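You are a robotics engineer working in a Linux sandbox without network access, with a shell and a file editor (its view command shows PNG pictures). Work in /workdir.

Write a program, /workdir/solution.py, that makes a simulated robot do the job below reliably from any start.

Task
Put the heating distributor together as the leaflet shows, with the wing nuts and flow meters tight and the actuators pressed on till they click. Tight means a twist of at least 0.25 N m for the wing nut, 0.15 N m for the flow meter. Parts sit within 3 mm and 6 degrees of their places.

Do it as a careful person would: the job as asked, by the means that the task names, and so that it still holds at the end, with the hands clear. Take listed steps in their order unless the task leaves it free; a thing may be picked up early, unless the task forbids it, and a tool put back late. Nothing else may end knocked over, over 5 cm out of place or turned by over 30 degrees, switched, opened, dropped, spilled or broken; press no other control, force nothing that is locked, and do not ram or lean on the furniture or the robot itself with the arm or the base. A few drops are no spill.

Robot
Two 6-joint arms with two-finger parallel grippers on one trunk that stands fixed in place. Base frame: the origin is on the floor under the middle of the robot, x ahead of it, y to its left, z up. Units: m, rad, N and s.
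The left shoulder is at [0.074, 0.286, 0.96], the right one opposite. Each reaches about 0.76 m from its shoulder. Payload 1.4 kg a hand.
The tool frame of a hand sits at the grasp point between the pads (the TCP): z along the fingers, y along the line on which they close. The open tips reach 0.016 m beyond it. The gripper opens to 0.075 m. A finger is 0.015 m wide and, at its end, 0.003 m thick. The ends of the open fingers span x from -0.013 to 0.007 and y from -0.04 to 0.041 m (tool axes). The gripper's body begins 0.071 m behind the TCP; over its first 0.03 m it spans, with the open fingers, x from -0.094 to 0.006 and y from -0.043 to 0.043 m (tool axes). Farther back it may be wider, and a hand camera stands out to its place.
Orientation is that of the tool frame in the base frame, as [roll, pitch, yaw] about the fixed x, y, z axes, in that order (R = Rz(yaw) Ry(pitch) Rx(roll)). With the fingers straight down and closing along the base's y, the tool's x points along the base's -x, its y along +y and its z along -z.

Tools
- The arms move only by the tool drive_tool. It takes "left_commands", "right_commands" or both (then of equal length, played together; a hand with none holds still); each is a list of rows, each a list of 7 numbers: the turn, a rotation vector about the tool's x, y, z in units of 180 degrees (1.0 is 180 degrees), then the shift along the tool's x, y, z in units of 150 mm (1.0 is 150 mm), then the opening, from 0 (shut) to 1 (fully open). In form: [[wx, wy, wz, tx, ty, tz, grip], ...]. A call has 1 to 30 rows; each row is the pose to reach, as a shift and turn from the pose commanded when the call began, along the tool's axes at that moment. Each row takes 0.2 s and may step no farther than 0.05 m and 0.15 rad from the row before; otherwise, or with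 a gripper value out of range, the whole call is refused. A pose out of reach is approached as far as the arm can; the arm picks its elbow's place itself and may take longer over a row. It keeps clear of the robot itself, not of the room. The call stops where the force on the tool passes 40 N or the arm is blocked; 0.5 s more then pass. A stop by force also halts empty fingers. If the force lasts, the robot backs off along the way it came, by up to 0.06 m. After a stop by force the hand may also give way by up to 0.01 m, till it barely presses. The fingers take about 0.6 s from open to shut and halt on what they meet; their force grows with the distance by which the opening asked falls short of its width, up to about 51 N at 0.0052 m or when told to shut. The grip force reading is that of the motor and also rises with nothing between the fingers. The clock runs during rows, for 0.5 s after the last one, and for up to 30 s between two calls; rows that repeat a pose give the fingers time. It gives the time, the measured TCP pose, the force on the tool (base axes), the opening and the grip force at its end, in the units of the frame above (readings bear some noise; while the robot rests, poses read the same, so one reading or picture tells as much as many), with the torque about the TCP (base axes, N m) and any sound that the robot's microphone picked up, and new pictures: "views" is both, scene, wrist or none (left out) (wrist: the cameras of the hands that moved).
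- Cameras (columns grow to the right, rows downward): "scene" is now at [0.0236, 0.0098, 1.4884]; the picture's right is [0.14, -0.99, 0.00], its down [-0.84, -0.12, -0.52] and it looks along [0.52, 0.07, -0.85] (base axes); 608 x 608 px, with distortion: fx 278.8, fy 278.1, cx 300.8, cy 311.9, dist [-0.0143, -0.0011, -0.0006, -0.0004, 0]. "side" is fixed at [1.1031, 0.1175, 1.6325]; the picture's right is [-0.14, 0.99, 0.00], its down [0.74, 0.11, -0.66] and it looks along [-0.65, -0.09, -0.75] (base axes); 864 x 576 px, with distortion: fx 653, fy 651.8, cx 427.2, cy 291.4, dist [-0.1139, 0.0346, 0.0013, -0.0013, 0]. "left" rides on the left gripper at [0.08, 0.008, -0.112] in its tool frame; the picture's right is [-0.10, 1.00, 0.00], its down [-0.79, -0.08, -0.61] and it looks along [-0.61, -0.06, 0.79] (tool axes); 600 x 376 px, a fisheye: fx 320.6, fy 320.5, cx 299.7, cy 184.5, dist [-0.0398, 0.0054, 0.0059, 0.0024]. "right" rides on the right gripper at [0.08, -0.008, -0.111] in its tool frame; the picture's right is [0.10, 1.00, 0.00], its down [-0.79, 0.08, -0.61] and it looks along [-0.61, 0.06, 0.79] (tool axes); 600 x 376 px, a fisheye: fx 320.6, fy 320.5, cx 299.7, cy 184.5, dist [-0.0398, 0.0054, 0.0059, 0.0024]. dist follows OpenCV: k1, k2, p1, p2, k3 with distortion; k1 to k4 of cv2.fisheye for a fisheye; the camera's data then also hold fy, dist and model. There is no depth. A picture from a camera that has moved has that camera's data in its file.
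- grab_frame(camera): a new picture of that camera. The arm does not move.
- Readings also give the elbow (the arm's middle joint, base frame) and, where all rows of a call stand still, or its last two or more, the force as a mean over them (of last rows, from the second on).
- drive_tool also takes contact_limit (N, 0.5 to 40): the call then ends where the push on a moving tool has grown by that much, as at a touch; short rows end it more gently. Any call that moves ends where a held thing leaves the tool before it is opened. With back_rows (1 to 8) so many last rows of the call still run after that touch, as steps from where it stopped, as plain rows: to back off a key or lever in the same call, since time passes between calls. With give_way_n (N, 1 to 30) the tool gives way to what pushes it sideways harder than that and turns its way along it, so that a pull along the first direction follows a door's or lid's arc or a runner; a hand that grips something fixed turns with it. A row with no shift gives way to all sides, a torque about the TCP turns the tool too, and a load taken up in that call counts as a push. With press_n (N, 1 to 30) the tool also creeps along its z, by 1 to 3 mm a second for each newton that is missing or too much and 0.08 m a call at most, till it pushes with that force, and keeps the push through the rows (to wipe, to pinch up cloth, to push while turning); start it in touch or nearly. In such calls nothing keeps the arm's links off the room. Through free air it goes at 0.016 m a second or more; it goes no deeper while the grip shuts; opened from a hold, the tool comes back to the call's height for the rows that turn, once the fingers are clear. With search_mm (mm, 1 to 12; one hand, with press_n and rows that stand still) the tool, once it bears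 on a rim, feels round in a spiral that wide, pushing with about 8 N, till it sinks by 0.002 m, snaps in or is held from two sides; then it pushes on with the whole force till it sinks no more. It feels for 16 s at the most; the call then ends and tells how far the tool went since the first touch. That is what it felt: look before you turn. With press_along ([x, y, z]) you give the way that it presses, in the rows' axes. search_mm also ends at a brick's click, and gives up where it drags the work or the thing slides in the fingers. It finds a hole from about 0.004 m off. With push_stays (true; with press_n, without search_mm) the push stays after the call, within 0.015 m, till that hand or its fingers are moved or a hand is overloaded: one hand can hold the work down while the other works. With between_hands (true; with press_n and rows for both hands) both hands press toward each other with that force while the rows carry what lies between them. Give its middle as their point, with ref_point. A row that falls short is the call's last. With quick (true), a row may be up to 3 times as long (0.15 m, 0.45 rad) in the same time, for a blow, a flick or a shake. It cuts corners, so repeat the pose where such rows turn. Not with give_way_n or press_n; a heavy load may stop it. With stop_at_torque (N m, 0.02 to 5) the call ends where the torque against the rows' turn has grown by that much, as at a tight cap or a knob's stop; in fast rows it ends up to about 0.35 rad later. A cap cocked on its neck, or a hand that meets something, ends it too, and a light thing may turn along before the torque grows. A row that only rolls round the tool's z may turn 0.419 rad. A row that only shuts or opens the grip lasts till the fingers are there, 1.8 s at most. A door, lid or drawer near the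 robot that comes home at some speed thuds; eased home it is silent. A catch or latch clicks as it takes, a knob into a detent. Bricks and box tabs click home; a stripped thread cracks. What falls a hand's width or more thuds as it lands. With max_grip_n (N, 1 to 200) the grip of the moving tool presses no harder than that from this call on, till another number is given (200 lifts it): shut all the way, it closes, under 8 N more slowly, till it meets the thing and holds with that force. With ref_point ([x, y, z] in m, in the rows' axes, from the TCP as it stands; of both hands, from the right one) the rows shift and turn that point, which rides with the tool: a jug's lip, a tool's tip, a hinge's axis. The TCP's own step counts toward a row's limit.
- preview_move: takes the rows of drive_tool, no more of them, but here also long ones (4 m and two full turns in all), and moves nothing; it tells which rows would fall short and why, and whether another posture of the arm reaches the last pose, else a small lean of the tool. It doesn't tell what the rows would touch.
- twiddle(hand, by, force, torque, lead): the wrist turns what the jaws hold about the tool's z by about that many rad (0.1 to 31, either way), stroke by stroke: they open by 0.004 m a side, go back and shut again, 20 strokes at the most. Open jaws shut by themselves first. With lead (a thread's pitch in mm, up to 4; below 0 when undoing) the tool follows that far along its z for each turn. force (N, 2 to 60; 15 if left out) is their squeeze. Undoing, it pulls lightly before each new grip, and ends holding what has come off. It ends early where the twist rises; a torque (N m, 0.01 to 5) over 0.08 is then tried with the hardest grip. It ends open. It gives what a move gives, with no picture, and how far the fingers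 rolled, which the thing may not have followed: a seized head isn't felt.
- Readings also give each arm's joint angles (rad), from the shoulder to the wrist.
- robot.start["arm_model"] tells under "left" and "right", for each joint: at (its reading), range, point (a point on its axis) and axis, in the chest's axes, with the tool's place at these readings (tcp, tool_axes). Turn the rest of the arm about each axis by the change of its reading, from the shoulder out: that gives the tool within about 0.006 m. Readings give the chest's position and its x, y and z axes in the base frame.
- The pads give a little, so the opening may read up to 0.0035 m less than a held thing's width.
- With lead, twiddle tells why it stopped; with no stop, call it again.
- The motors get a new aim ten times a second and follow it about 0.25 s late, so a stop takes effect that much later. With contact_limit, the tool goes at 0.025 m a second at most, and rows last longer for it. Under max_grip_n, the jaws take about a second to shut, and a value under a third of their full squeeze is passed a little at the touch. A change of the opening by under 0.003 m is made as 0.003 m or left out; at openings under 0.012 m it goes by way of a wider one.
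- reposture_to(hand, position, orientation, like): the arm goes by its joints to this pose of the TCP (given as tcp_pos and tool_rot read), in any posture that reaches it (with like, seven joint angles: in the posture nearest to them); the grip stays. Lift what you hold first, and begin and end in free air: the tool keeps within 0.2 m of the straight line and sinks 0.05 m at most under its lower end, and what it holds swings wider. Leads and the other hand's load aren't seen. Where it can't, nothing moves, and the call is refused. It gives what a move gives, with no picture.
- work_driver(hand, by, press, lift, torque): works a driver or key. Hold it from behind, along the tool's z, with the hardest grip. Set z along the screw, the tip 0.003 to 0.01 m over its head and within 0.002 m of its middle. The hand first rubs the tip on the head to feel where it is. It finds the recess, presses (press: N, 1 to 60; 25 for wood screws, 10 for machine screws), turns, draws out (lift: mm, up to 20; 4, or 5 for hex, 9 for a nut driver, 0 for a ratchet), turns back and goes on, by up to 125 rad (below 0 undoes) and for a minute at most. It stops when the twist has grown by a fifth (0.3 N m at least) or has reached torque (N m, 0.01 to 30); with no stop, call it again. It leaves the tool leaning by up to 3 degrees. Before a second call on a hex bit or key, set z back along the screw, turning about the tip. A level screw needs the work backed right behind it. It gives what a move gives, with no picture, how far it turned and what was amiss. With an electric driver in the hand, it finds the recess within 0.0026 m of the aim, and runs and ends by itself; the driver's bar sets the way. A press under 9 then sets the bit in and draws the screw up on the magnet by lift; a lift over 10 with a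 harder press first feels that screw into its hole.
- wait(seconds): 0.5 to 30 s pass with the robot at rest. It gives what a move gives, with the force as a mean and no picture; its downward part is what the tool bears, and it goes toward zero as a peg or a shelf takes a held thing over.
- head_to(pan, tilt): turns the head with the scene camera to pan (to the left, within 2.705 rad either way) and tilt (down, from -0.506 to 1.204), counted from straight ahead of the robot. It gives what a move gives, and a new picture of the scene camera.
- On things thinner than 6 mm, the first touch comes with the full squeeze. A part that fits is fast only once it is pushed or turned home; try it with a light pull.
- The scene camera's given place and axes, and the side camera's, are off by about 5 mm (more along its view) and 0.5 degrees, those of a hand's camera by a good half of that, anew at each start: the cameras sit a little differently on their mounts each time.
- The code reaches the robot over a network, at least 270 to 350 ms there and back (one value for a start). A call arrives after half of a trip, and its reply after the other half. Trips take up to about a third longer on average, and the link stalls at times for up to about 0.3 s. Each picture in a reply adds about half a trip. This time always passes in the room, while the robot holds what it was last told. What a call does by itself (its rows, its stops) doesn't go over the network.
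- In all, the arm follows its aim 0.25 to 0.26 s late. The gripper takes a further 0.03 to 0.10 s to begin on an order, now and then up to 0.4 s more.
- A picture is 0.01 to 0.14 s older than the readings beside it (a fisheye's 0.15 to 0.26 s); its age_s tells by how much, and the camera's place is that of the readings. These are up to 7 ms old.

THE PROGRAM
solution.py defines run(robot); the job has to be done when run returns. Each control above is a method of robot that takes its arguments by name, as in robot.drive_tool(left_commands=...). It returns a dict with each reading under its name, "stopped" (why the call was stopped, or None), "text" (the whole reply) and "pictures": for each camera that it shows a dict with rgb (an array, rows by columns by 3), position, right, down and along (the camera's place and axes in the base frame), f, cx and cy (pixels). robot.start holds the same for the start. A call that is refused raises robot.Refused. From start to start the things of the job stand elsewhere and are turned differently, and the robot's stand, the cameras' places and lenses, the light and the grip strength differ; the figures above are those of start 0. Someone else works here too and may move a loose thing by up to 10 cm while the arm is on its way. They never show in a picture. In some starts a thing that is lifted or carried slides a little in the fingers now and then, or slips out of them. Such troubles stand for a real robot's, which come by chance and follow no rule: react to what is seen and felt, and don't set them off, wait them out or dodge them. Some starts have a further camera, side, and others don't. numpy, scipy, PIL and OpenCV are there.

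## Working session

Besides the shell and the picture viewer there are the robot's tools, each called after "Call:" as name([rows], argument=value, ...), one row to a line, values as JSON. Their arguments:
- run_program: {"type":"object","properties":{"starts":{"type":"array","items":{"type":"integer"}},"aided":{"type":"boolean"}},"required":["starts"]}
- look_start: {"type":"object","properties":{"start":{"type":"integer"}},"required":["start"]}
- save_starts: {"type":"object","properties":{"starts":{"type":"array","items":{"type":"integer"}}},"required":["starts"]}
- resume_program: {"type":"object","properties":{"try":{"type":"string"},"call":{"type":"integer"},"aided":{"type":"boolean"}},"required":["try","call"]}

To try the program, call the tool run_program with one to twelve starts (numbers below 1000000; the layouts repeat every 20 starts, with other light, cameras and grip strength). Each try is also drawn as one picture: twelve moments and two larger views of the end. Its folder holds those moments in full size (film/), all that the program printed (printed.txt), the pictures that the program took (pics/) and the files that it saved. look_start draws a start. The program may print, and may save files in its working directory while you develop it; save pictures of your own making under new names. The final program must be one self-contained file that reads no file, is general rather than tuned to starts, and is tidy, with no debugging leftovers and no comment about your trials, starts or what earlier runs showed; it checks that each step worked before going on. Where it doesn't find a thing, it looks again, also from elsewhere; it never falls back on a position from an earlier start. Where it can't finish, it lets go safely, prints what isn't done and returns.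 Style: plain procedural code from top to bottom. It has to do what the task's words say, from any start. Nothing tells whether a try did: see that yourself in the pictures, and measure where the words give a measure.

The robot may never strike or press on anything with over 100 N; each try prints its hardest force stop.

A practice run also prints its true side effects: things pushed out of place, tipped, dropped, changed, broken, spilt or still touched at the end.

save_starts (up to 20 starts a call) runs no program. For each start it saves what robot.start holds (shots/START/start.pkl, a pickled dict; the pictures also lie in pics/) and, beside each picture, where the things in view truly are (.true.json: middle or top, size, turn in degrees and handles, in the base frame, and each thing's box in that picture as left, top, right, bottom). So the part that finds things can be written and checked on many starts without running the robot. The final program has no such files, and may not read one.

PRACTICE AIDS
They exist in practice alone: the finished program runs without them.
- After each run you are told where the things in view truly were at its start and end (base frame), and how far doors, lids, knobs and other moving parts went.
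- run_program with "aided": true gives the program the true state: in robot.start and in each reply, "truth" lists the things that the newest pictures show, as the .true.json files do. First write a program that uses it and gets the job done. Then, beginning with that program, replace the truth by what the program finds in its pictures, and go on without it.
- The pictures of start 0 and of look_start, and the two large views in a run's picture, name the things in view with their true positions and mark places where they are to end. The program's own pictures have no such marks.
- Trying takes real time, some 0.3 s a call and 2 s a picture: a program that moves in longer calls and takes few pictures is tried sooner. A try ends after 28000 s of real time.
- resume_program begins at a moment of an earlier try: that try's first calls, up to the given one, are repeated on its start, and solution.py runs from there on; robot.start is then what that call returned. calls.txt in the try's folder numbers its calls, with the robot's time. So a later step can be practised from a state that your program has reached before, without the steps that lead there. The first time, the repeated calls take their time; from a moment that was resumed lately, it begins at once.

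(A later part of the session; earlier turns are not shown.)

```bash
cd /workdir && cat src/p1_base.py
```

```text
"""Assemble the heating distributor: bars, straps, wing nuts, flow meters, actuators.

Lengths are in metres unless a name or docstring says mm. A pose is a 4x4 matrix in the base frame.
"""
import contextlib
import functools
import itertools
from types import SimpleNamespace

import cv2
import numpy as np
from scipy import ndimage
from scipy.optimize import least_squares
from scipy.spatial import ConvexHull
from scipy.spatial.transform import Rotation

TABLE = 0.74
HANDS = ('left', 'right')
Y, Z = np.eye(3)[1:]
S = SimpleNamespace()


class Setback(Exception):
    """A step did not work out; the caller looks again and retries."""


def failure(hand, text):
    """A setback for which the hand's last target is to blame, so that the next plan prefers another."""
    S.arm[hand].failures += [S.arm[hand].target] * (S.arm[hand].target is not None)
    return Setback(text)


# ---------------------------------------------------------------- geometry

def unit(v):
    return v / (np.linalg.norm(v, axis=-1, keepdims=True) + 1e-12)


def spin(axis, angle):
    """Rotation matrix about the x (0), y (1) or z (2) axis."""
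    i, j = (axis + 1) % 3, (axis + 2) % 3
    matrix = np.eye(3)
    matrix[i, i] = matrix[j, j] = np.cos(angle)
    matrix[j, i] = np.sin(angle)
    matrix[i, j] = -matrix[j, i]
    return matrix


def pose(position=(0, 0, 0), rotation=np.eye(3)):
    matrix = np.eye(4)
    matrix[:3, :3], matrix[:3, 3] = rotation, position
    return matrix


def inverse(a):
    return pose(-a[:3, :3].T @ a[:3, 3], a[:3, :3].T)


def apply(a, points):
    return np.asarray(points, float) @ a[:3, :3].T + a[:3, 3]


def to_vector(a):
    return np.r_[a[:3, 3], Rotation.from_matrix(a[:3, :3]).as_rotvec()]


def from_vector(v):
    return pose(v[:3], Rotation.from_rotvec(np.array(v[3:], float)).as_matrix())


def lifted(a, height):
    return pose(Z * height) @ a


def backed(a, distance):
    return a @ pose(-Z * distance)


def turned_about(where, centre, angle):
    return pose(centre, spin(2, angle)) @ pose(-centre) @ where


def apart(a, b):
    """Distance and angle between two poses."""
    step = to_vector(inverse(a) @ b)
    return np.linalg.norm(step[:3]), np.linalg.norm(step[3:])


def heading(v):
    return np.arctan2(v[1], v[0])


def levelled(where):
    return pose(np.r_[where[:2, 3], TABLE], spin(2, heading(where[:3, 0])))


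# ---------------------------------------------------------------- arm kinematics
# Joints: base yaw, shoulder, elbow, wrist pitch, wrist yaw, roll.

BASE = {'left': np.array([0.06, 0.3, 0.96]), 'right': np.array([0.06, -0.3, 0.96])}
SIGN = {'left': np.array([-1, 1, 1, 1, -1, -1]), 'right': np.ones(6)}
LOW = np.array([-2.5, -1.535, 0.33, -1.535, -1.535, -2.059])
HIGH = np.array([2.5, 2.059, 3.054, 1.535, 1.535, 2.059])
AXES = (2, 1, 1, 1, 0, 2)
LINKS = np.array([[0.02, 0, 0], [0, 0, 0.264], [-0.06, 0, 0.245], [0, 0, 0.074], [0, 0, 0], [0.044, 0, 0.1663]])
FRICTION = np.array([[-4.8, -24, -20, -15, -13.7, -12], [3.4, 17, 14, 14, 12.7, 10]]) / 1000
STIFFNESS = np.array([80, 80, 80, 10, 10, 10])
BAR_CENTRE, BAR_WEIGHT = np.array([-0.016, 0, 0]), 7.5
BACKLASH = np.array([0.0029, 0.001, 0.0004, 0.0008, 0.0023, 0.0008])


def chain(hand, q):
    """The tool pose, and a point on and the direction of each joint axis."""
    rotation, point, points, axes = S.arm[hand].base[:3, :3], apply(S.arm[hand].base, BASE[hand]), [], []
    for axis, angle, link in zip(AXES, q, LINKS):
        points.append(point)
        axes.append(rotation[:, axis])
        rotation = rotation @ spin(axis, angle)
        point = point + rotation @ link
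    return pose(point, rotation), np.array(points), np.array(axes)


def forward(hand, q):
    return chain(hand, q)[0]


def as_read(hand, q):
    """The tool pose that the robot itself reckons from its motors' angles."""
    return inverse(S.arm[hand].base) @ forward(hand, q)


def offsets(hand, q):
    """By how much the joints stand off their motors' angles: a constant, and the sag under the arm's weight."""
    moments = np.cumsum(([8.5, 5.3, 1.76] * np.sin(np.cumsum(q[1:4]) - [0, 0.24, 0]))[::-1])[::-1]
    return S.arm[hand].offset + np.r_[0, [0.0007, 0.0003, 0.005] * (moments - [7.7, 5.2, 0]), 0, 0]


def solve_many(hand, tools):
    """Joint angles for an array of tool poses; a pose out of reach gets a straight elbow."""
    tools = inverse(S.arm[hand].base) @ tools
    rotation = tools[..., :3, :3]
    wrist = tools[..., :3, 3] - rotation @ LINKS[5] - BASE[hand]
    yaw = np.arctan2(wrist[..., 1], wrist[..., 0])
    ahead = np.cos(yaw) * rotation[..., 0, 2] + np.sin(yaw) * rotation[..., 1, 2]
    aside = np.cos(yaw)[..., None] * rotation[..., 1, :] - np.sin(yaw)[..., None] * rotation[..., 0, :]
    pitch = np.arctan2(ahead, rotation[..., 2, 2]) % (2 * np.pi)
    out = np.hypot(wrist[..., 0], wrist[..., 1]) - LINKS[0, 0] - LINKS[3, 2] * np.sin(pitch)
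    up = wrist[..., 2] - LINKS[3, 2] * np.cos(pitch)
    upper, fore = LINKS[1, 2], np.hypot(LINKS[2, 0], LINKS[2, 2])
    bend = np.arccos(np.clip((out ** 2 + up ** 2 - upper ** 2 - fore ** 2) / (2 * upper * fore), -1, 1))
    shoulder = np.arctan2(out, up) - np.arctan2(fore * np.sin(bend), upper + fore * np.cos(bend))
    elbow = bend + np.arctan2(-LINKS[2, 0], LINKS[2, 2])
    return np.stack([yaw, shoulder, elbow, pitch - shoulder - elbow, -np.arcsin(np.clip(aside[..., 2], -1, 1)),
                     np.arctan2(aside[..., 0], aside[..., 1])], -1)


def solve_joints(hand, tool, margin=0.0):
    """Joint angles that reach a tool pose and stay `margin` inside their limits, or None."""
    q = solve_many(hand, tool)
    return q if slack(hand, q) >= margin else None


def slack(hand, q):
    """How far the joints are from their limits, as the motors read them; 0.01 m of spare reach counts as 0.1 rad."""
    read = q - S.arm[hand].offset
    return np.minimum(np.minimum(read - LOW, HIGH - read).min(-1), 0.64 * (read[..., 2] - 0.24) ** 2)


def pointing(azimuth, tilt=0.0, roll=0.0):
    """Tool rotation with the fingers down, tipped towards an azimuth; at no roll the camera trails."""
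    return spin(2, azimuth) @ spin(1, -tilt) @ spin(2, roll) @ np.diag([-1.0, 1, -1])


def bearing(hand, point):
    return heading(point - BASE[hand])


def radius(hand, point):
    return np.linalg.norm((point - BASE[hand])[:2])


def nearer_hand(point):
    return min(HANDS, key=lambda hand: radius(hand, point))


def remoteness(point):
    return radius(nearer_hand(point), point)


# ---------------------------------------------------------------- moving the arms
# A joint stops short of its aim by its friction and yields to loads, so the aims run ahead of the path.

def begin(robot):
    S.robot, S.reply, S.things, S.arm, S.cast, S.balance = robot, robot.start, [], {}, {}, {}
    S.random, S.head, S.blanks, S.snapped, S.trouble = np.random.default_rng(0), np.eye(4), [], False, None
    for hand in HANDS:
        S.arm[hand] = SimpleNamespace(offset=np.zeros(6), base=np.eye(4), mount=np.eye(4), side=np.zeros(6),
                                      lag=FRICTION.copy(), aim=None, width=0.075, load=None, hold=None, taken=None,
                                      weight=0.0, squeeze=200, gripped=0.0, view=None, target=None, failures=[])
        command(hand, readings(hand))


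def jacobian(hand, q, point):
    _, points, axes = chain(hand, q)
    return np.hstack([np.cross(axes, point - points), axes]).T


def readings(hand):
    """The motors' angles, refined by the steadier reading of the tool's pose."""
    q = SIGN[hand] * (np.array(S.reply[hand + '_joint angles'])[[0, 1, 3, 4, 5, 6]] - [0, 0, 0, 0, np.pi / 2, 0])
    tool, weight = as_read(hand, q), np.repeat([8.0, 1.5], 3)
    turn = Rotation.from_euler('xyz', S.reply[hand + '_tool_rot']) * Rotation.from_matrix(tool[:3, :3].T)
    miss = weight * np.r_[S.reply[hand + '_tcp_pos'] - tool[:3, 3], turn.as_rotvec()]
    effect = weight[:, None] * jacobian(hand, q, forward(hand, q)[:3, 3])
    return q + np.linalg.solve(effect.T @ effect + 0.2 * np.eye(6), effect.T @ miss)


def joints(hand):
    q = readings(hand)
    return q + offsets(hand, q) - BACKLASH * S.arm[hand].side


def tool_pose(hand):
    return forward(hand, joints(hand))


def opening(hand):
    return S.reply[hand + '_opening']


def command(hand, aim):
    """Give the motors an aim outright. Rows count from the last aim, which a stop of either arm changes."""
    S.arm[hand].aim, S.arm[hand].adrift, tool = aim, False, as_read(hand, aim)
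    try:
        S.reply = S.robot.reposture_to(hand=hand, position=tool[:3, 3].tolist(), like=list(S.reply[hand + '_joint angles']),
                                       orientation=Rotation.from_matrix(tool[:3, :3]).as_euler('xyz').tolist())
    except S.robot.Refused:
        S.arm[hand].adrift = True


def drive(hand, aims, width=None, **options):
    """Send motor aims as rows. Returns whether all of them were played."""
    arm = S.arm[hand]
    steps = [] if width is None or abs(width - arm.width) < 0.001 else [arm.aim]
    arm.width = arm.width if width is None else float(np.clip(width, 0, 0.075))
    for before, after in zip([arm.aim] + list(aims), aims):
        distance, angle = apart(forward(hand, before), forward(hand, after))
        count = int(max(distance / 0.04, angle / 0.125, np.abs(after - before).max() / 0.2) / (3 if 'quick' in options else 1)) + 1
        steps += list(np.linspace(before, after, count + 1)[1:])
    for first in range(0, len(steps), 30):
        part, start = steps[first:first + 30], inverse(forward(hand, arm.aim))
        rows = [np.r_[to_vector(start @ forward(hand, q))[[3, 4, 5, 0, 1, 2]], arm.width] for q in part]
        rows = np.array(rows) / [np.pi, np.pi, np.pi, 0.15, 0.15, 0.15, 0.075]
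        S.reply = S.robot.drive_tool(**{hand + '_commands': rows.tolist()}, **options)
        arm.aim = part[-1]
        done = not S.reply['stopped'] and 'out of reach' not in S.reply['text']
        S.snapped |= 'snap' in S.reply['text'] or 'click' in S.reply['text']
        slipped = 'left the tool' in (S.reply['stopped'] or '')
        if not done:
            S.arm[HANDS[hand == 'left']].adrift = True
            command(hand, readings(hand))
        if arm.load and not arm.width and (slipped or opening(hand) < 0.003):
            lost, arm.load, arm.weight = arm.load, None, 0
            lose(lost, tool_pose(hand) @ arm.hold)
            raise Setback('the %s slipped from the fingers' % lost.kind)
        if not done:
            return False
    return True


def aim_for(hand, q, lead, push=0.0):
    """The aim that brings the joints to `q` from the side `lead`, bearing the load and pushing down (per joint, in N)."""
    arm, tool = S.arm[hand], forward(hand, q)
    aim = q - offsets(hand, q) + arm.lag.mean(0) + lead * (arm.lag[1] - arm.lag[0]) / 2
    aim += BACKLASH * np.where(lead == 0, arm.side, lead) - push * jacobian(hand, q, tool[:3, 3])[2] / STIFFNESS
    if arm.weight:
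        aim += arm.weight * jacobian(hand, q, apply(tool @ arm.hold, BAR_CENTRE))[2] / STIFFNESS
    return np.clip(aim, LOW + 0.01, HIGH - 0.01)


def follow(hand, path, width=None, free=True, push=0.0, pushing=False):
    """Move through joint positions, one row each. A free move teaches how far the joints lag; one that ends far off
    has its aim given again.

    A push builds up over the first rows, unless the hand is pushing already.
    """
    arm = S.arm[hand]
    before = readings(hand)
    start = last = joints(hand)
    lead, side, aims = np.zeros(6), arm.side, []
    for q in path:
        moving = np.abs(q - last) > 0.0011
        lead, last = np.where(moving, np.sign(q - last), lead), np.where(moving, q, last)
        aims += [] if aims or pushing else [aim_for(hand, start, 0.7 * lead)]
        aims.append(aim_for(hand, q, lead, push * (1 if pushing else min(1, len(aims) / min(len(path), 4)))))
    done = drive(hand, aims + aims[-1:], width)
    moved = readings(hand) - before
    arm.side = np.where(np.abs(np.array(path) - start).max(0) > 0.03, lead, np.clip(side + moved / BACKLASH, -1, 1))
    if free and done and apart(forward(hand, path[-1]), tool_pose(hand))[0] > 0.006:
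        off = err(forward(hand, path[-1]), tool_pose(hand))
        command(hand, arm.aim)
        say('RESYNC', hand, off, '->', err(forward(hand, path[-1]), tool_pose(hand)), arm.adrift, [f.name for f in traceback.extract_stack()[-4:-1]])
    if free and done and np.abs(readings(hand) - before - moved).max() < 0.004:
        miss = np.clip(path[-1] - joints(hand), -0.02, 0.02)
        arm.lag = np.clip(arm.lag + 0.4 * miss * [lead < 0, lead > 0], FRICTION - 0.02, FRICTION + 0.02)
    return done


def straight(hand, start, goal, stride=0.01):
    """Joint positions along a straight line of the tool, or None."""
    distance, angle = apart(start, goal)
    count = int(max(distance / stride, angle / (6 * stride))) + 1
    step = to_vector(inverse(start) @ goal)
    path = [solve_joints(hand, start @ from_vector(step * k / count)) for k in range(1, count + 1)]
    return None if any(q is None for q in path) else path


def shift(hand, goal, stride=0.01, **options):
    path = straight(hand, tool_pose(hand), goal, stride)
    if path is None:
        raise failure(hand, 'the %s arm cannot go straight to its goal' % hand)
    return follow(hand, path, **options)


def settle(hand, goal, point, way, within, slop=(0.004, 0.03)):
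    """Bring a point of the tool frame onto the line along `way` through its goal.

    The last millimetres are left to the wrist, which sticks least. `slop` is the error along the line and the
    angle that may remain.
    """
    across = np.eye(3) - np.outer(way, way)
    for attempt in range(7):
        q = joints(hand)
        tool = forward(hand, q)
        miss = apply(goal, point) - apply(tool, point)
        rough = abs(miss @ way) > slop[0] or apart(tool, goal)[1] > slop[1] or np.linalg.norm(across @ miss) > 0.005
        if rough and attempt < 3:
            shift(hand, goal, 0.005)
        elif np.linalg.norm(across @ miss) > 0.007 or abs(miss @ way) > slop[0] + 0.009:
            raise failure(hand, 'the %s arm does not get to its goal' % hand)
        elif np.linalg.norm(across @ miss) > within:
            effect = across @ jacobian(hand, q, apply(tool, point))[:3, 3:5]
            q[3:5] += np.linalg.solve(effect.T @ effect + 1e-4 * np.eye(2), effect.T @ miss)
            follow(hand, [q])
        else:
            break


def set_jaws(hand, width, force=200):
    """Open or shut the fingers, with the joints slack."""
    drive(hand, [aim_for(hand, joints(hand), np.zeros(6))] * 2, width, max_grip_n=force)
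```

```bash
cd /workdir && cat src/p3b_match.py src/p3c_find.py
```

```text
# ---------------------------------------------------------------- searching a picture for a shape

def matches(view):
    """How well each stuff explains each pixel, from 0 to 1."""
    if view.match is None:
        tint = tints(255 * view.linear ** (1 / 2.2))
        sample = tint[::4, ::4].reshape(-1, 3)
        woody = sample[(np.abs(sample - [0.13, -0.24, 4.8]) < [0.11, 0.11, 0.9]).all(1)]
        if len(woody) > 1200 or view.camera not in S.balance:
            S.balance[view.camera] = np.median(np.vstack([woody, [0.12, -0.22, 4.8]]), 0).astype(np.float32)
        tint -= S.balance[view.camera]
        misfit = np.array([np.square((tint - mean) / spread) @ np.ones(3, np.float32) for mean, spread in zip(TINT, SPREAD)])
        view.match = np.exp((misfit.min(0) - misfit) / 4)
    return view.match


def gains(view, *left_out):
    """How much better each stuff explains each pixel than the table, the floor and the known things do.

    The hand's layer tells which pixels are not hidden by it.
    """
    rows, columns = view.rgb.shape[:2]
    at = np.stack(np.meshgrid(np.arange(1, columns + 2, 3), np.arange(1, rows + 2, 3)), -1)
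    eye, directions = view.pose[:3, 3], rays(view, at.reshape(-1, 2))
    depth, stuff = cast(scene_around(view, *left_out), eye, directions)
    ground = eye + directions * (TABLE - eye[2]) / np.minimum(directions[:, 2:], -1e-3)
    stuff[np.isinf(depth) & (on_map(S.table, ground) < -0.01)] = STEEL
    stuff = stuff.reshape(at.shape[:2]).repeat(3, 0).repeat(3, 1)[:rows, :columns]
    match = matches(view)
    explained = np.max([match[k] * cv2.dilate(np.uint8(stuff == k), np.ones((3, 3))) for k in np.unique(stuff)], 0)
    gain = np.where(stuff == WOOD, match - explained, np.maximum(match - 1.4 * explained, -0.4) * (stuff != HAND))
    gain[HAND] = stuff != HAND
    return np.pad(gain[:, 1:-1, 1:-1], ((0, 0), (1, 1), (1, 1)))


def template(view, form, where):
    """Points on a shape and just round it as the camera sees it, with their stuffs and weights."""
    eye, corners = view.pose[:3, 3], apply(where, form.corners)
    ahead = corners.mean(0) - eye
    across = unit(np.cross(ahead, where[:3, np.argmax(form.high - form.low)] + 0.01 * Z))
    axes = np.array([across, unit(np.cross(ahead, across))])
    flat = (corners - eye) @ axes.T * (ahead @ ahead / np.maximum((corners - eye) @ ahead, 0.3 * ahead @ ahead))[:, None]
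    pitch = np.sqrt(np.prod(np.ptp(flat, axis=0)) / 500)
    grid = np.stack(np.meshgrid(*[np.arange(low - 3 * pitch, high + 3 * pitch, pitch)
                                  for low, high in zip(flat.min(0), flat.max(0))]), -1)
    directions = unit(ahead + grid.reshape(-1, 2) @ axes)
    depth, stuff = cast([(form, where)], eye, directions)
    spread = cv2.dilate(stuff.reshape(grid.shape[:2]).astype(np.uint8), np.ones((5, 5))).ravel()
    inside, ring = stuff != WOOD, (stuff == WOOD) & (spread != WOOD)
    stuff = np.where(inside, stuff, spread)
    weight = inside / np.sqrt(np.bincount(stuff[inside], minlength=len(TINT)) + 1)[stuff]
    weight = 0.6 * weight / weight.sum() - 0.4 * ring / ring.sum()
    points = eye + directions * np.where(np.isfinite(depth), depth, ahead @ ahead / (directions @ ahead))[:, None]
    return points[weight != 0], stuff[weight != 0], weight[weight != 0]


def slide(view, gain, form, guess, reach, count):
    """The best score, at most 1, of a pose slid over the table by up to `reach`, and that pose."""
    points, stuff, weight = template(view, form, guess)
    sight = unit(points.mean(0) - view.pose[:3, 3])
    ahead, sag = unit(sight * [1, 1, 0]), 0.15 * (view.camera in HANDS) * np.hypot(*sight[:2])
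    ways = reach * np.array([np.cross(Z, ahead), (sag * Z - sight[2] * ahead) / np.hypot(sight[2], np.sqrt(0.15 * sag))])
    anchors = pixels(view, points + (np.array(list(itertools.product((-1, 0, 1), repeat=2))) @ ways)[:, None])
    steps = np.linspace(-1, 1, count)
    blend = np.column_stack([steps * (steps - 1) / 2, 1 - steps ** 2, steps * (steps + 1) / 2])
    column, row = np.moveaxis(np.rint(np.tensordot(np.kron(blend, blend), anchors, 1)).astype(int), -1, 0)
    row, column = row.clip(0, gain.shape[1] - 1), column.clip(0, gain.shape[2] - 1)
    scores = gain[stuff, row, column] @ weight / np.maximum(0.5, gain[HAND, row, column] @ weight.clip(0) / 0.6) ** 0.7
    return scores.max(), pose(steps[list(divmod(scores.argmax(), count))] @ ways) @ guess


def search(view, gain, form, guesses, reach, turn):
    """The best (score, pose) near guesses that lie `turn` apart in heading."""
    stride = 0.3 * np.sort(form.high - form.low)[1]
    found = [slide(view, gain, form, guess, reach, 2 * int(reach / stride + 0.99) + 1) for guess in guesses]
    for keep, part in ((4, 1 / 3), (1, 1 / 9)):
        found = [slide(view, gain, form, turned_about(where, centre_of(form, where), k * part * turn), 4 * part * stride, 9)
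                 for _, where in sorted(found, key=lambda pair: -pair[0])[:keep] for k in (-1, 0, 1)]
    return max(found, key=lambda pair: pair[0])


# ---------------------------------------------------------------- finding things

ON_SIDE = np.array([[0, 0, 1], [1, 0, 0], [0, 1, 0.0]])
BARS, SMALL, FIXTURES = ('red bar', 'blue bar'), ('nut', 'meter', 'actuator'), ('stand', 'leaflet', 'rest', 'holder')
# For each kind: how many there are, the stuff and size of the patch that marks one, and how far off its middle may be.
KINDS = {'stand': (1, BLUE, 0.03, 0.07), 'leaflet': (1, WHITE, 0.09, 0.12), 'red bar': (1, BRASS, 0.05, 0.12),
         'blue bar': (1, BRASS, 0.05, 0.12), 'rest': (1, BEECH, 0.05, 0.06), 'holder': (1, BEECH, 0.03, 0.035),
         'strap': (2, STEEL, 0.015, 0.05), 'actuator': (3, WHITE, 0.013, 0.015), 'meter': (3, RED, 0.008, 0.014),
         'nut': (2, STEEL, 0.008, 0.012)}
CELL = 0.003
GROUND = np.stack(np.meshgrid(np.arange(0.1, 0.95, CELL), np.arange(-0.7, 1.0, CELL), [TABLE], indexing='ij'), -1)[:, :, 0]


@functools.lru_cache(None)
def postures(kind):
    """The rotations in which a thing comes to rest, the usual one first."""
    if kind in BARS:
        return [np.eye(3), spin(0, np.pi / 2), spin(0, -np.pi / 2)]
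    if kind == 'nut':
        return [ON_SIDE, np.eye(3), spin(1, 0.48) @ ON_SIDE, ON_SIDE @ spin(2, 0.3), ON_SIDE @ spin(2, -0.3),
                spin(1, np.pi / 2) @ ON_SIDE]
    if kind in SMALL:
        return [ON_SIDE, np.eye(3)] + [spin(0, np.pi)] * (kind == 'actuator')
    return [np.eye(3)] + [spin(1, np.pi), spin(1, np.pi / 2)] * (kind == 'strap')


def posture_of(kind, where):
    return int(np.argmax([rotation[2] @ where[2, :3] for rotation in postures(kind)]))


def ground_level(kind, point):
    """Height of what carries a thing at a point."""
    for base, height in [('rest', 0.01)] if kind in BARS else [('stand', 0.018), ('rest', 0.004), ('holder', 0.022)]:
        for thing in things_of(base) if kind not in FIXTURES else []:
            if (np.abs(apply(inverse(thing.pose), point)) < thing.shape.high)[:2].all():
                return TABLE + height
    return TABLE


def set_on(form, rotation, centre, level):
    """Pose of a turned shape that stands on a level with its middle over a point."""
    return pose(np.r_[(centre - rotation @ (form.low + form.high) / 2)[:2], level - (form.triangles @ rotation[2]).min()], rotation)


def laid(kind, centre, azimuth, posture=0):
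    return set_on(SHAPES[kind], spin(2, azimuth) @ postures(kind)[posture], centre, ground_level(kind, centre))


def settled(kind, where):
    """The pose of rest nearest to a pose, if there is one close by."""
    posture = posture_of(kind, where)
    rest = laid(kind, centre_of(SHAPES[kind], where), heading(where[:3, :3] @ postures(kind)[posture][0]), posture)
    return rest if np.all(apart(rest, where) < np.array([0.008, 0.2])) else where


def lose(thing, where):
    """Note that a thing fell from a pose, and guess where it lies."""
    thing.pose = laid(thing.kind, centre_of(thing.shape, where), heading(where[:3, 2 if thing.kind in SMALL else 0]))
    thing.place, thing.seen, thing.tumbled, thing.turned = None, 1.0, True, 0.0


def from_above(view, picture, height=0.0):
    """A picture laid out over the cells of the ground."""
    points = GROUND + Z * height
    return cv2.remap(picture, pixels(view, points).astype(np.float32), None, cv2.INTER_LINEAR) * in_frame(view, points, 1)


def on_map(cells, points):
    index = np.rint((points[..., :2] - GROUND[0, 0, :2]) / CELL).astype(int).clip(0, np.array(cells.shape) - 1)
    return cells[index[..., 0], index[..., 1]]


def opened(cells, size):
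    return ndimage.maximum_filter(ndimage.minimum_filter(cells, round(size / CELL)), round(size / CELL))


def map_table(view):
    """Note for each cell of the ground how far inside the table's front and left edges it lies."""
    wood = from_above(view, matches(view)[WOOD] ** 3)

    def profile(direction, cells):
        depth = GROUND @ direction - (GROUND[cells] @ direction).min()
        return depth, np.bincount((depth[cells] / CELL).astype(int), wood[cells] - 0.12)

    def rise(turn):
        return ndimage.gaussian_filter1d(profile(spin(2, turn)[:, 0], near)[1], 2, order=1, mode='nearest')

    near = (np.linalg.norm(GROUND[..., :2] - [0.3, 0], axis=-1) < 0.6) & (GROUND[..., 0] < 0.6)
    turn = max(np.arange(-0.3, 0.31, 0.01), key=lambda angle: rise(angle).max())
    behind = profile(spin(2, turn)[:, 0], near)[0] - CELL * rise(turn).argmax() - 0.011
    along, amount = profile(spin(2, turn)[:, 1], (behind > 0) & (behind < 0.55))
    fall = ndimage.gaussian_filter1d(amount, 2, order=1) + 1e3 * (np.abs(np.arange(len(amount)) - np.cumsum(amount).argmax()) > 17)
    S.table = np.minimum(behind, CELL * fall.argmin() - along)


def patches(view, gain, kind, count):
    """Where patches of a kind's stuff and size lie on the table within the arms' work, the clearest first."""
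    _, stuff, size, _ = KINDS[kind]
    above = from_above(view, gain[stuff].clip(0, 1) ** 3, min(0.1, SHAPES[kind].high[2]) / 2)
    clear = ndimage.gaussian_filter(above, size / CELL) - ndimage.gaussian_filter(above, 2.5 * size / CELL)
    peaks = (clear == ndimage.maximum_filter(clear, int(3 * size / CELL))) & (clear > 0.003) & (S.table > (-0.05 if kind in BARS else 0.003))
    spots = GROUND[peaks][np.argsort(-clear[peaks])]
    spots = spots[spots[:, 0] < (0.95 if kind == 'leaflet' else 0.88)]
    for stand in things_of('stand'):
        spots = spots[np.abs(spots[:, 1] - stand.pose[1, 3]) < {'leaflet': 0.3, 'holder': 0.45}.get(kind, 0.62)]
    for leaflet in things_of('leaflet'):
        inside = apply(inverse(leaflet.pose), spots)
        spots = spots[(np.abs(inside[:, 0]) > 0.22) | (inside[:, 1] < 0.005)]
    return list(spots[:count]) + [middle(bar) for bar in things_of(*BARS) if kind in BARS and bar.place is None]


def match_at(view, gain, kind, centre, reach, ways=(0,)):
    """The best (score, pose) of a kind near a point, in any heading."""
    count = 64 if kind in BARS else 18 if kind in SMALL else 32
    guesses = [laid(kind, centre, 2 * np.pi * k / count, posture) for k in range(count) for posture in ways]
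    guesses = [guess for guess in guesses if kind != 'leaflet' or guess[0, 1] > 0.85]
    return search(view, gain, SHAPES[kind], guesses, reach, 2 * np.pi / count)


def candidates(view, kind, count, ways=(0,), left_out=()):
    """Distinct (score, pose) pairs of a kind in a picture, the best first."""
    gain, kept = gains(view, *left_out), []
    found = [match_at(view, gain, kind, spot, KINDS[kind][3], ways) for spot in patches(view, gain, kind, count)]
    for score, where in sorted(found, key=lambda pair: -pair[0]):
        if all(np.linalg.norm(centre_of(SHAPES[kind], where) - centre_of(SHAPES[kind], other)) > 0.02 for _, other in kept):
            kept.append((score, where))
    return kept


def likeliest(view, thing, count, ways=(0,)):
    """Poses in which a part may lie in a picture, ranked by how well both its colours and its outline fit."""
    gain = gains(view, thing)
    fits = [(confirm(view, gain, thing, where), where) for _, where in candidates(view, thing.kind, count, ways, [thing])]
    return [where for _, where in sorted(fits, key=lambda pair: -pair[0].share - pair[0].score)]


def add_best(view, kinds, count, ways=(0,)):
    """Add the one of some kinds, not yet known, that a picture shows most clearly."""
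    found = [(*pair, kind) for kind in kinds if not things_of(kind) for pair in candidates(view, kind, count, ways)]
    if not found:
        raise Setback('the head does not see the ' + ' or the '.join(kinds))
    _, where, kind = max(found, key=lambda entry: entry[0])
    return add_thing(kind, where)


def survey(view):
    """Take stock of the table from the head's picture."""
    map_table(view)
    for kind in ('stand', 'leaflet'):
        thing = add_best(view, [kind], 3)
        thing.pose = fit_thing(view, thing, (0.01, 0.01, 1e-4, 1e-4, 1e-4, 0.06), (6, 4, 3, 2, 2)).pose
    for _ in BARS:
        add_best(view, BARS, 3, range(3))
    beneath = [levelled(bar.pose) @ pose((0, y, 0)) for bar in things_of(*BARS) for y in (-0.044, 0.044)]
    add_thing('rest', search(view, gains(view), SHAPES['rest'], beneath, 0.01, 0.1)[1])
    add_best(view, ['holder'], 6)
    for kind in ('strap', 'actuator', 'meter', 'nut'):
        parts = [add_thing(kind, pose()) for _ in range(KINDS[kind][0])]
        for thing, where in zip(parts, itertools.cycle(likeliest(view, parts[0], len(parts) + 7))):
            thing.pose = where


def map_clutter(view):
    """Note for each cell of the ground how far it is from anything, and anything big or black, that is no part of this job."""
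    unexplained = (gains(view)[:HAND].max(0) > 0.5) & (matches(view)[WOOD] < 0.25)
    foreign = from_above(view, np.float32(unexplained)) > 0.5
    shade = view.linear.max(-1)
    black = from_above(view, np.float32(shade < 0.09 * np.median(shade[matches(view)[WOOD] > 0.9])), 0.03) > 0.5
    black = opened(black & (S.table > 0.03) & (GROUND[..., 1] < things_of('stand')[0].pose[1, 3] - 0.44), 0.009)
    S.bare = CELL * ndimage.distance_transform_edt(~opened(foreign & (S.table > 0.01), 0.012))
    pieces = ndimage.label(opened(~opened(~foreign, 0.015) & (S.table > 0), 0.033))[0]
    big = (pieces > 0) & (np.bincount(pieces.ravel())[pieces] * CELL ** 2 > 0.003)
    S.clutter = CELL * ndimage.distance_transform_edt(~(big | ndimage.maximum_filter(black, round(0.033 / CELL))))


def in_sight(view, thing, where):
    """The share of a thing at a pose that a picture would show."""
    points = apply(where, load_points(thing.kind))[::3]
    sight = points - view.pose[:3, 3]
    hidden = cast(scene_around(view, thing), view.pose[:3, 3], unit(sight))[0] < np.linalg.norm(sight, axis=1) - 0.008
    return np.mean(in_frame(view, points) & ~hidden)


def best_score(view, thing, where):
    """The score that a thing at a pose can get at most, with other things before and behind it."""
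    points, stuff, weight = template(view, thing.shape, where)
    sight = points - view.pose[:3, 3]
    depth, other = cast(scene_around(view, thing)[len(view.screens):], view.pose[:3, 3], unit(sight))
    lost = (depth < np.linalg.norm(sight, axis=1) - 0.008) | (other == stuff)
    return np.where(weight > 0, np.where(lost, -0.4, 1), np.where(other == WOOD, -1, -0.4)) @ weight


def right_way_round(view, thing, where):
    """A fitted pose of a bar with its ends as they were, unless the valve's lever shows it to lie the other way."""
    def lever(guess):
        points = apply(guess, np.linspace((-0.166, 0, 0.029), (-0.134, 0, 0.029), 9))
        sight = points - view.pose[:3, 3]
        depth = cast(scene_around(view, thing) + [(thing.shape, guess)], view.pose[:3, 3], unit(sight))[0]
        colour = cv2.dilate(matches(view)[RED if thing.kind == 'red bar' else BLUE], np.ones((5, 5)))
        shows = ndimage.map_coordinates(colour, pixels(view, points).T[::-1], order=1)
        return np.mean((2 * shows - 1) * (in_frame(view, points) & (depth > np.linalg.norm(sight, axis=1) - 0.012)))

    if thing.kind not in BARS:
        return where
    kept, turned = sorted((where, where @ pose(rotation=spin(2, np.pi))), key=lambda guess: -guess[:3, 0] @ thing.pose[:3, 0])
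    return turned if lever(turned) > lever(kept) + 0.7 else kept


def confirm(view, gain, thing, guess):
    """Fit a thing that rests at about a guessed pose, and rate the fit; 1 or more is convincing."""
    up = np.abs(guess[2, :3])
    doubt = np.r_[0.004 - 0.002 * up, (0.045 if thing.kind in BARS else 0.015) + 0.08 * up]
    found = fit_thing(view, thing, doubt, (8, 5, 3, 2, 2), guess)
    found.pose = right_way_round(view, thing, centred(view, thing.kind, found.pose))
    possible = max(0.45, best_score(view, thing, found.pose)) ** 0.7 if thing.kind == 'actuator' else 1
    found.score = slide(view, gain, thing.shape, found.pose, 0, 1)[0] / min(possible, max(0.45, in_sight(view, thing, found.pose)) ** 0.3)
    found.rating = min(found.share / 0.4, found.hits / 22, found.score / (0.1 if thing.kind in BARS else 0.3),
                       (found.share + found.score) / (0.8 if thing.kind in BARS else 1.2 if thing.kind == 'actuator' else 1))
    return found


def track(view, thing):
    """Refit a thing in a close picture, as far as it shows. Returns whether it may still lie about where it was."""
    gain, shown = gains(view, thing), in_sight(view, thing, thing.pose)
    found = confirm(view, gain, thing, thing.pose)
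    if found.rating < 1.2 and shown > 0.4:
        guesses = [turned_about(thing.pose, middle(thing), turn) for turn in (-0.15, 0, 0.15)]
        starts = [search(view, gain, thing.shape, guesses, 0.01, 0.15)[1]]
        starts += [match_at(view, gain, 'nut', middle(thing), 0.02, [way])[1] for way in range(5) if thing.kind == 'nut']
        other = max((confirm(view, gain, thing, start) for start in starts), key=lambda other: other.share + other.score)
        found = other if other.rating > 0.7 and other.share + other.score > found.share + found.score + 0.2 else found
    say('track', thing.kind, '%.2f %.2f %d' % (found.share, found.score, found.hits), 'shown %.2f' % shown, posture_of(thing.kind, found.pose), err(thing.pose, found.pose))
    close = apart(found.pose, thing.pose)[0] < 0.004 and found.hits > 25
    clear = found.rating >= 0.7 or found.share > (0.3 if close else 0.4) and found.hits > 22 and found.score > 0.08
    if clear:
        thing.pose = found.pose
    return clear or shown < 0.35 or found.rating > 0.55


def among_others(point):
    """Whether a point lies to the far right, among things that are no part of this job."""
    return point[1] < things_of('stand')[0].pose[1, 3] - 0.52


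def locate(view, thing):
    """Find a loose thing in a hand's picture, in any posture. Returns whether it lies there, or close by."""
    gain, centre, reach = gains(view, thing), middle(thing), max(0.025, KINDS[thing.kind][3])
    found = confirm(view, gain, thing, settled(thing.kind, thing.pose))
    spots = [centre] + [spot for spot in patches(view, gain, thing.kind, 4) if 0.02 < np.linalg.norm((spot - centre)[:2]) < 0.15]
    for spot, way in itertools.product(spots, range(len(postures(thing.kind)))):
        if found.rating < 1.3 or spot is centre and (thing.kind == 'nut' or thing.seen == 1 and way == 0):
            other = confirm(view, gain, thing, match_at(view, gain, thing.kind, spot, reach, [way])[1])
            if other.rating >= 1 and (found.rating < 1 or other.share + other.score > found.share + found.score + 0.03):
                found = other
    centre = centre_of(thing.shape, found.pose)
    found.rating -= 0.1 * sum(np.linalg.norm(centre - blank) < 0.015 for blank in S.blanks) + 0.15 * among_others(centre)
    say('locate', thing.kind, '%.2f %.2f %d' % (found.share, found.score, found.hits), posture_of(thing.kind, found.pose), err(thing.pose, found.pose))
    if found.rating >= 1:
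        thing.pose, thing.seen = found.pose, np.linalg.norm(found.pose[:3, 3] - view.pose[:3, 3])
    return found.rating >= 1


def observe(view, *left_out):
    """Refit the loose things that a hand's picture shows better than earlier ones did."""
    for rest in things_of('rest'):
        if np.linalg.norm(middle(rest) - view.pose[:3, 3]) < 0.36 and in_frame(view, apply(rest.pose, rest.shape.corners)).mean() > 0.7:
            found = fit_thing(view, rest, (0.006, 0.006, 0.001, 0.004, 0.004, 0.03), (14, 10, 8, 5, 3, 2, 2))
            say('rest', round(found.share, 2), found.hits, err(rest.pose, found.pose))
            rest.pose = levelled(found.pose) if found.share > 0.45 and found.hits > 35 else rest.pose
    for thing in things_of('holder', 'strap', *BARS, *SMALL):
        distance = np.linalg.norm(middle(thing) - view.pose[:3, 3])
        if thing.place is None and thing not in left_out + (S.arm[view.camera].load,):
            if distance < min(0.4, thing.seen - 0.03) and in_sight(view, thing, thing.pose) > 0.8:
                locate(view, thing)
```

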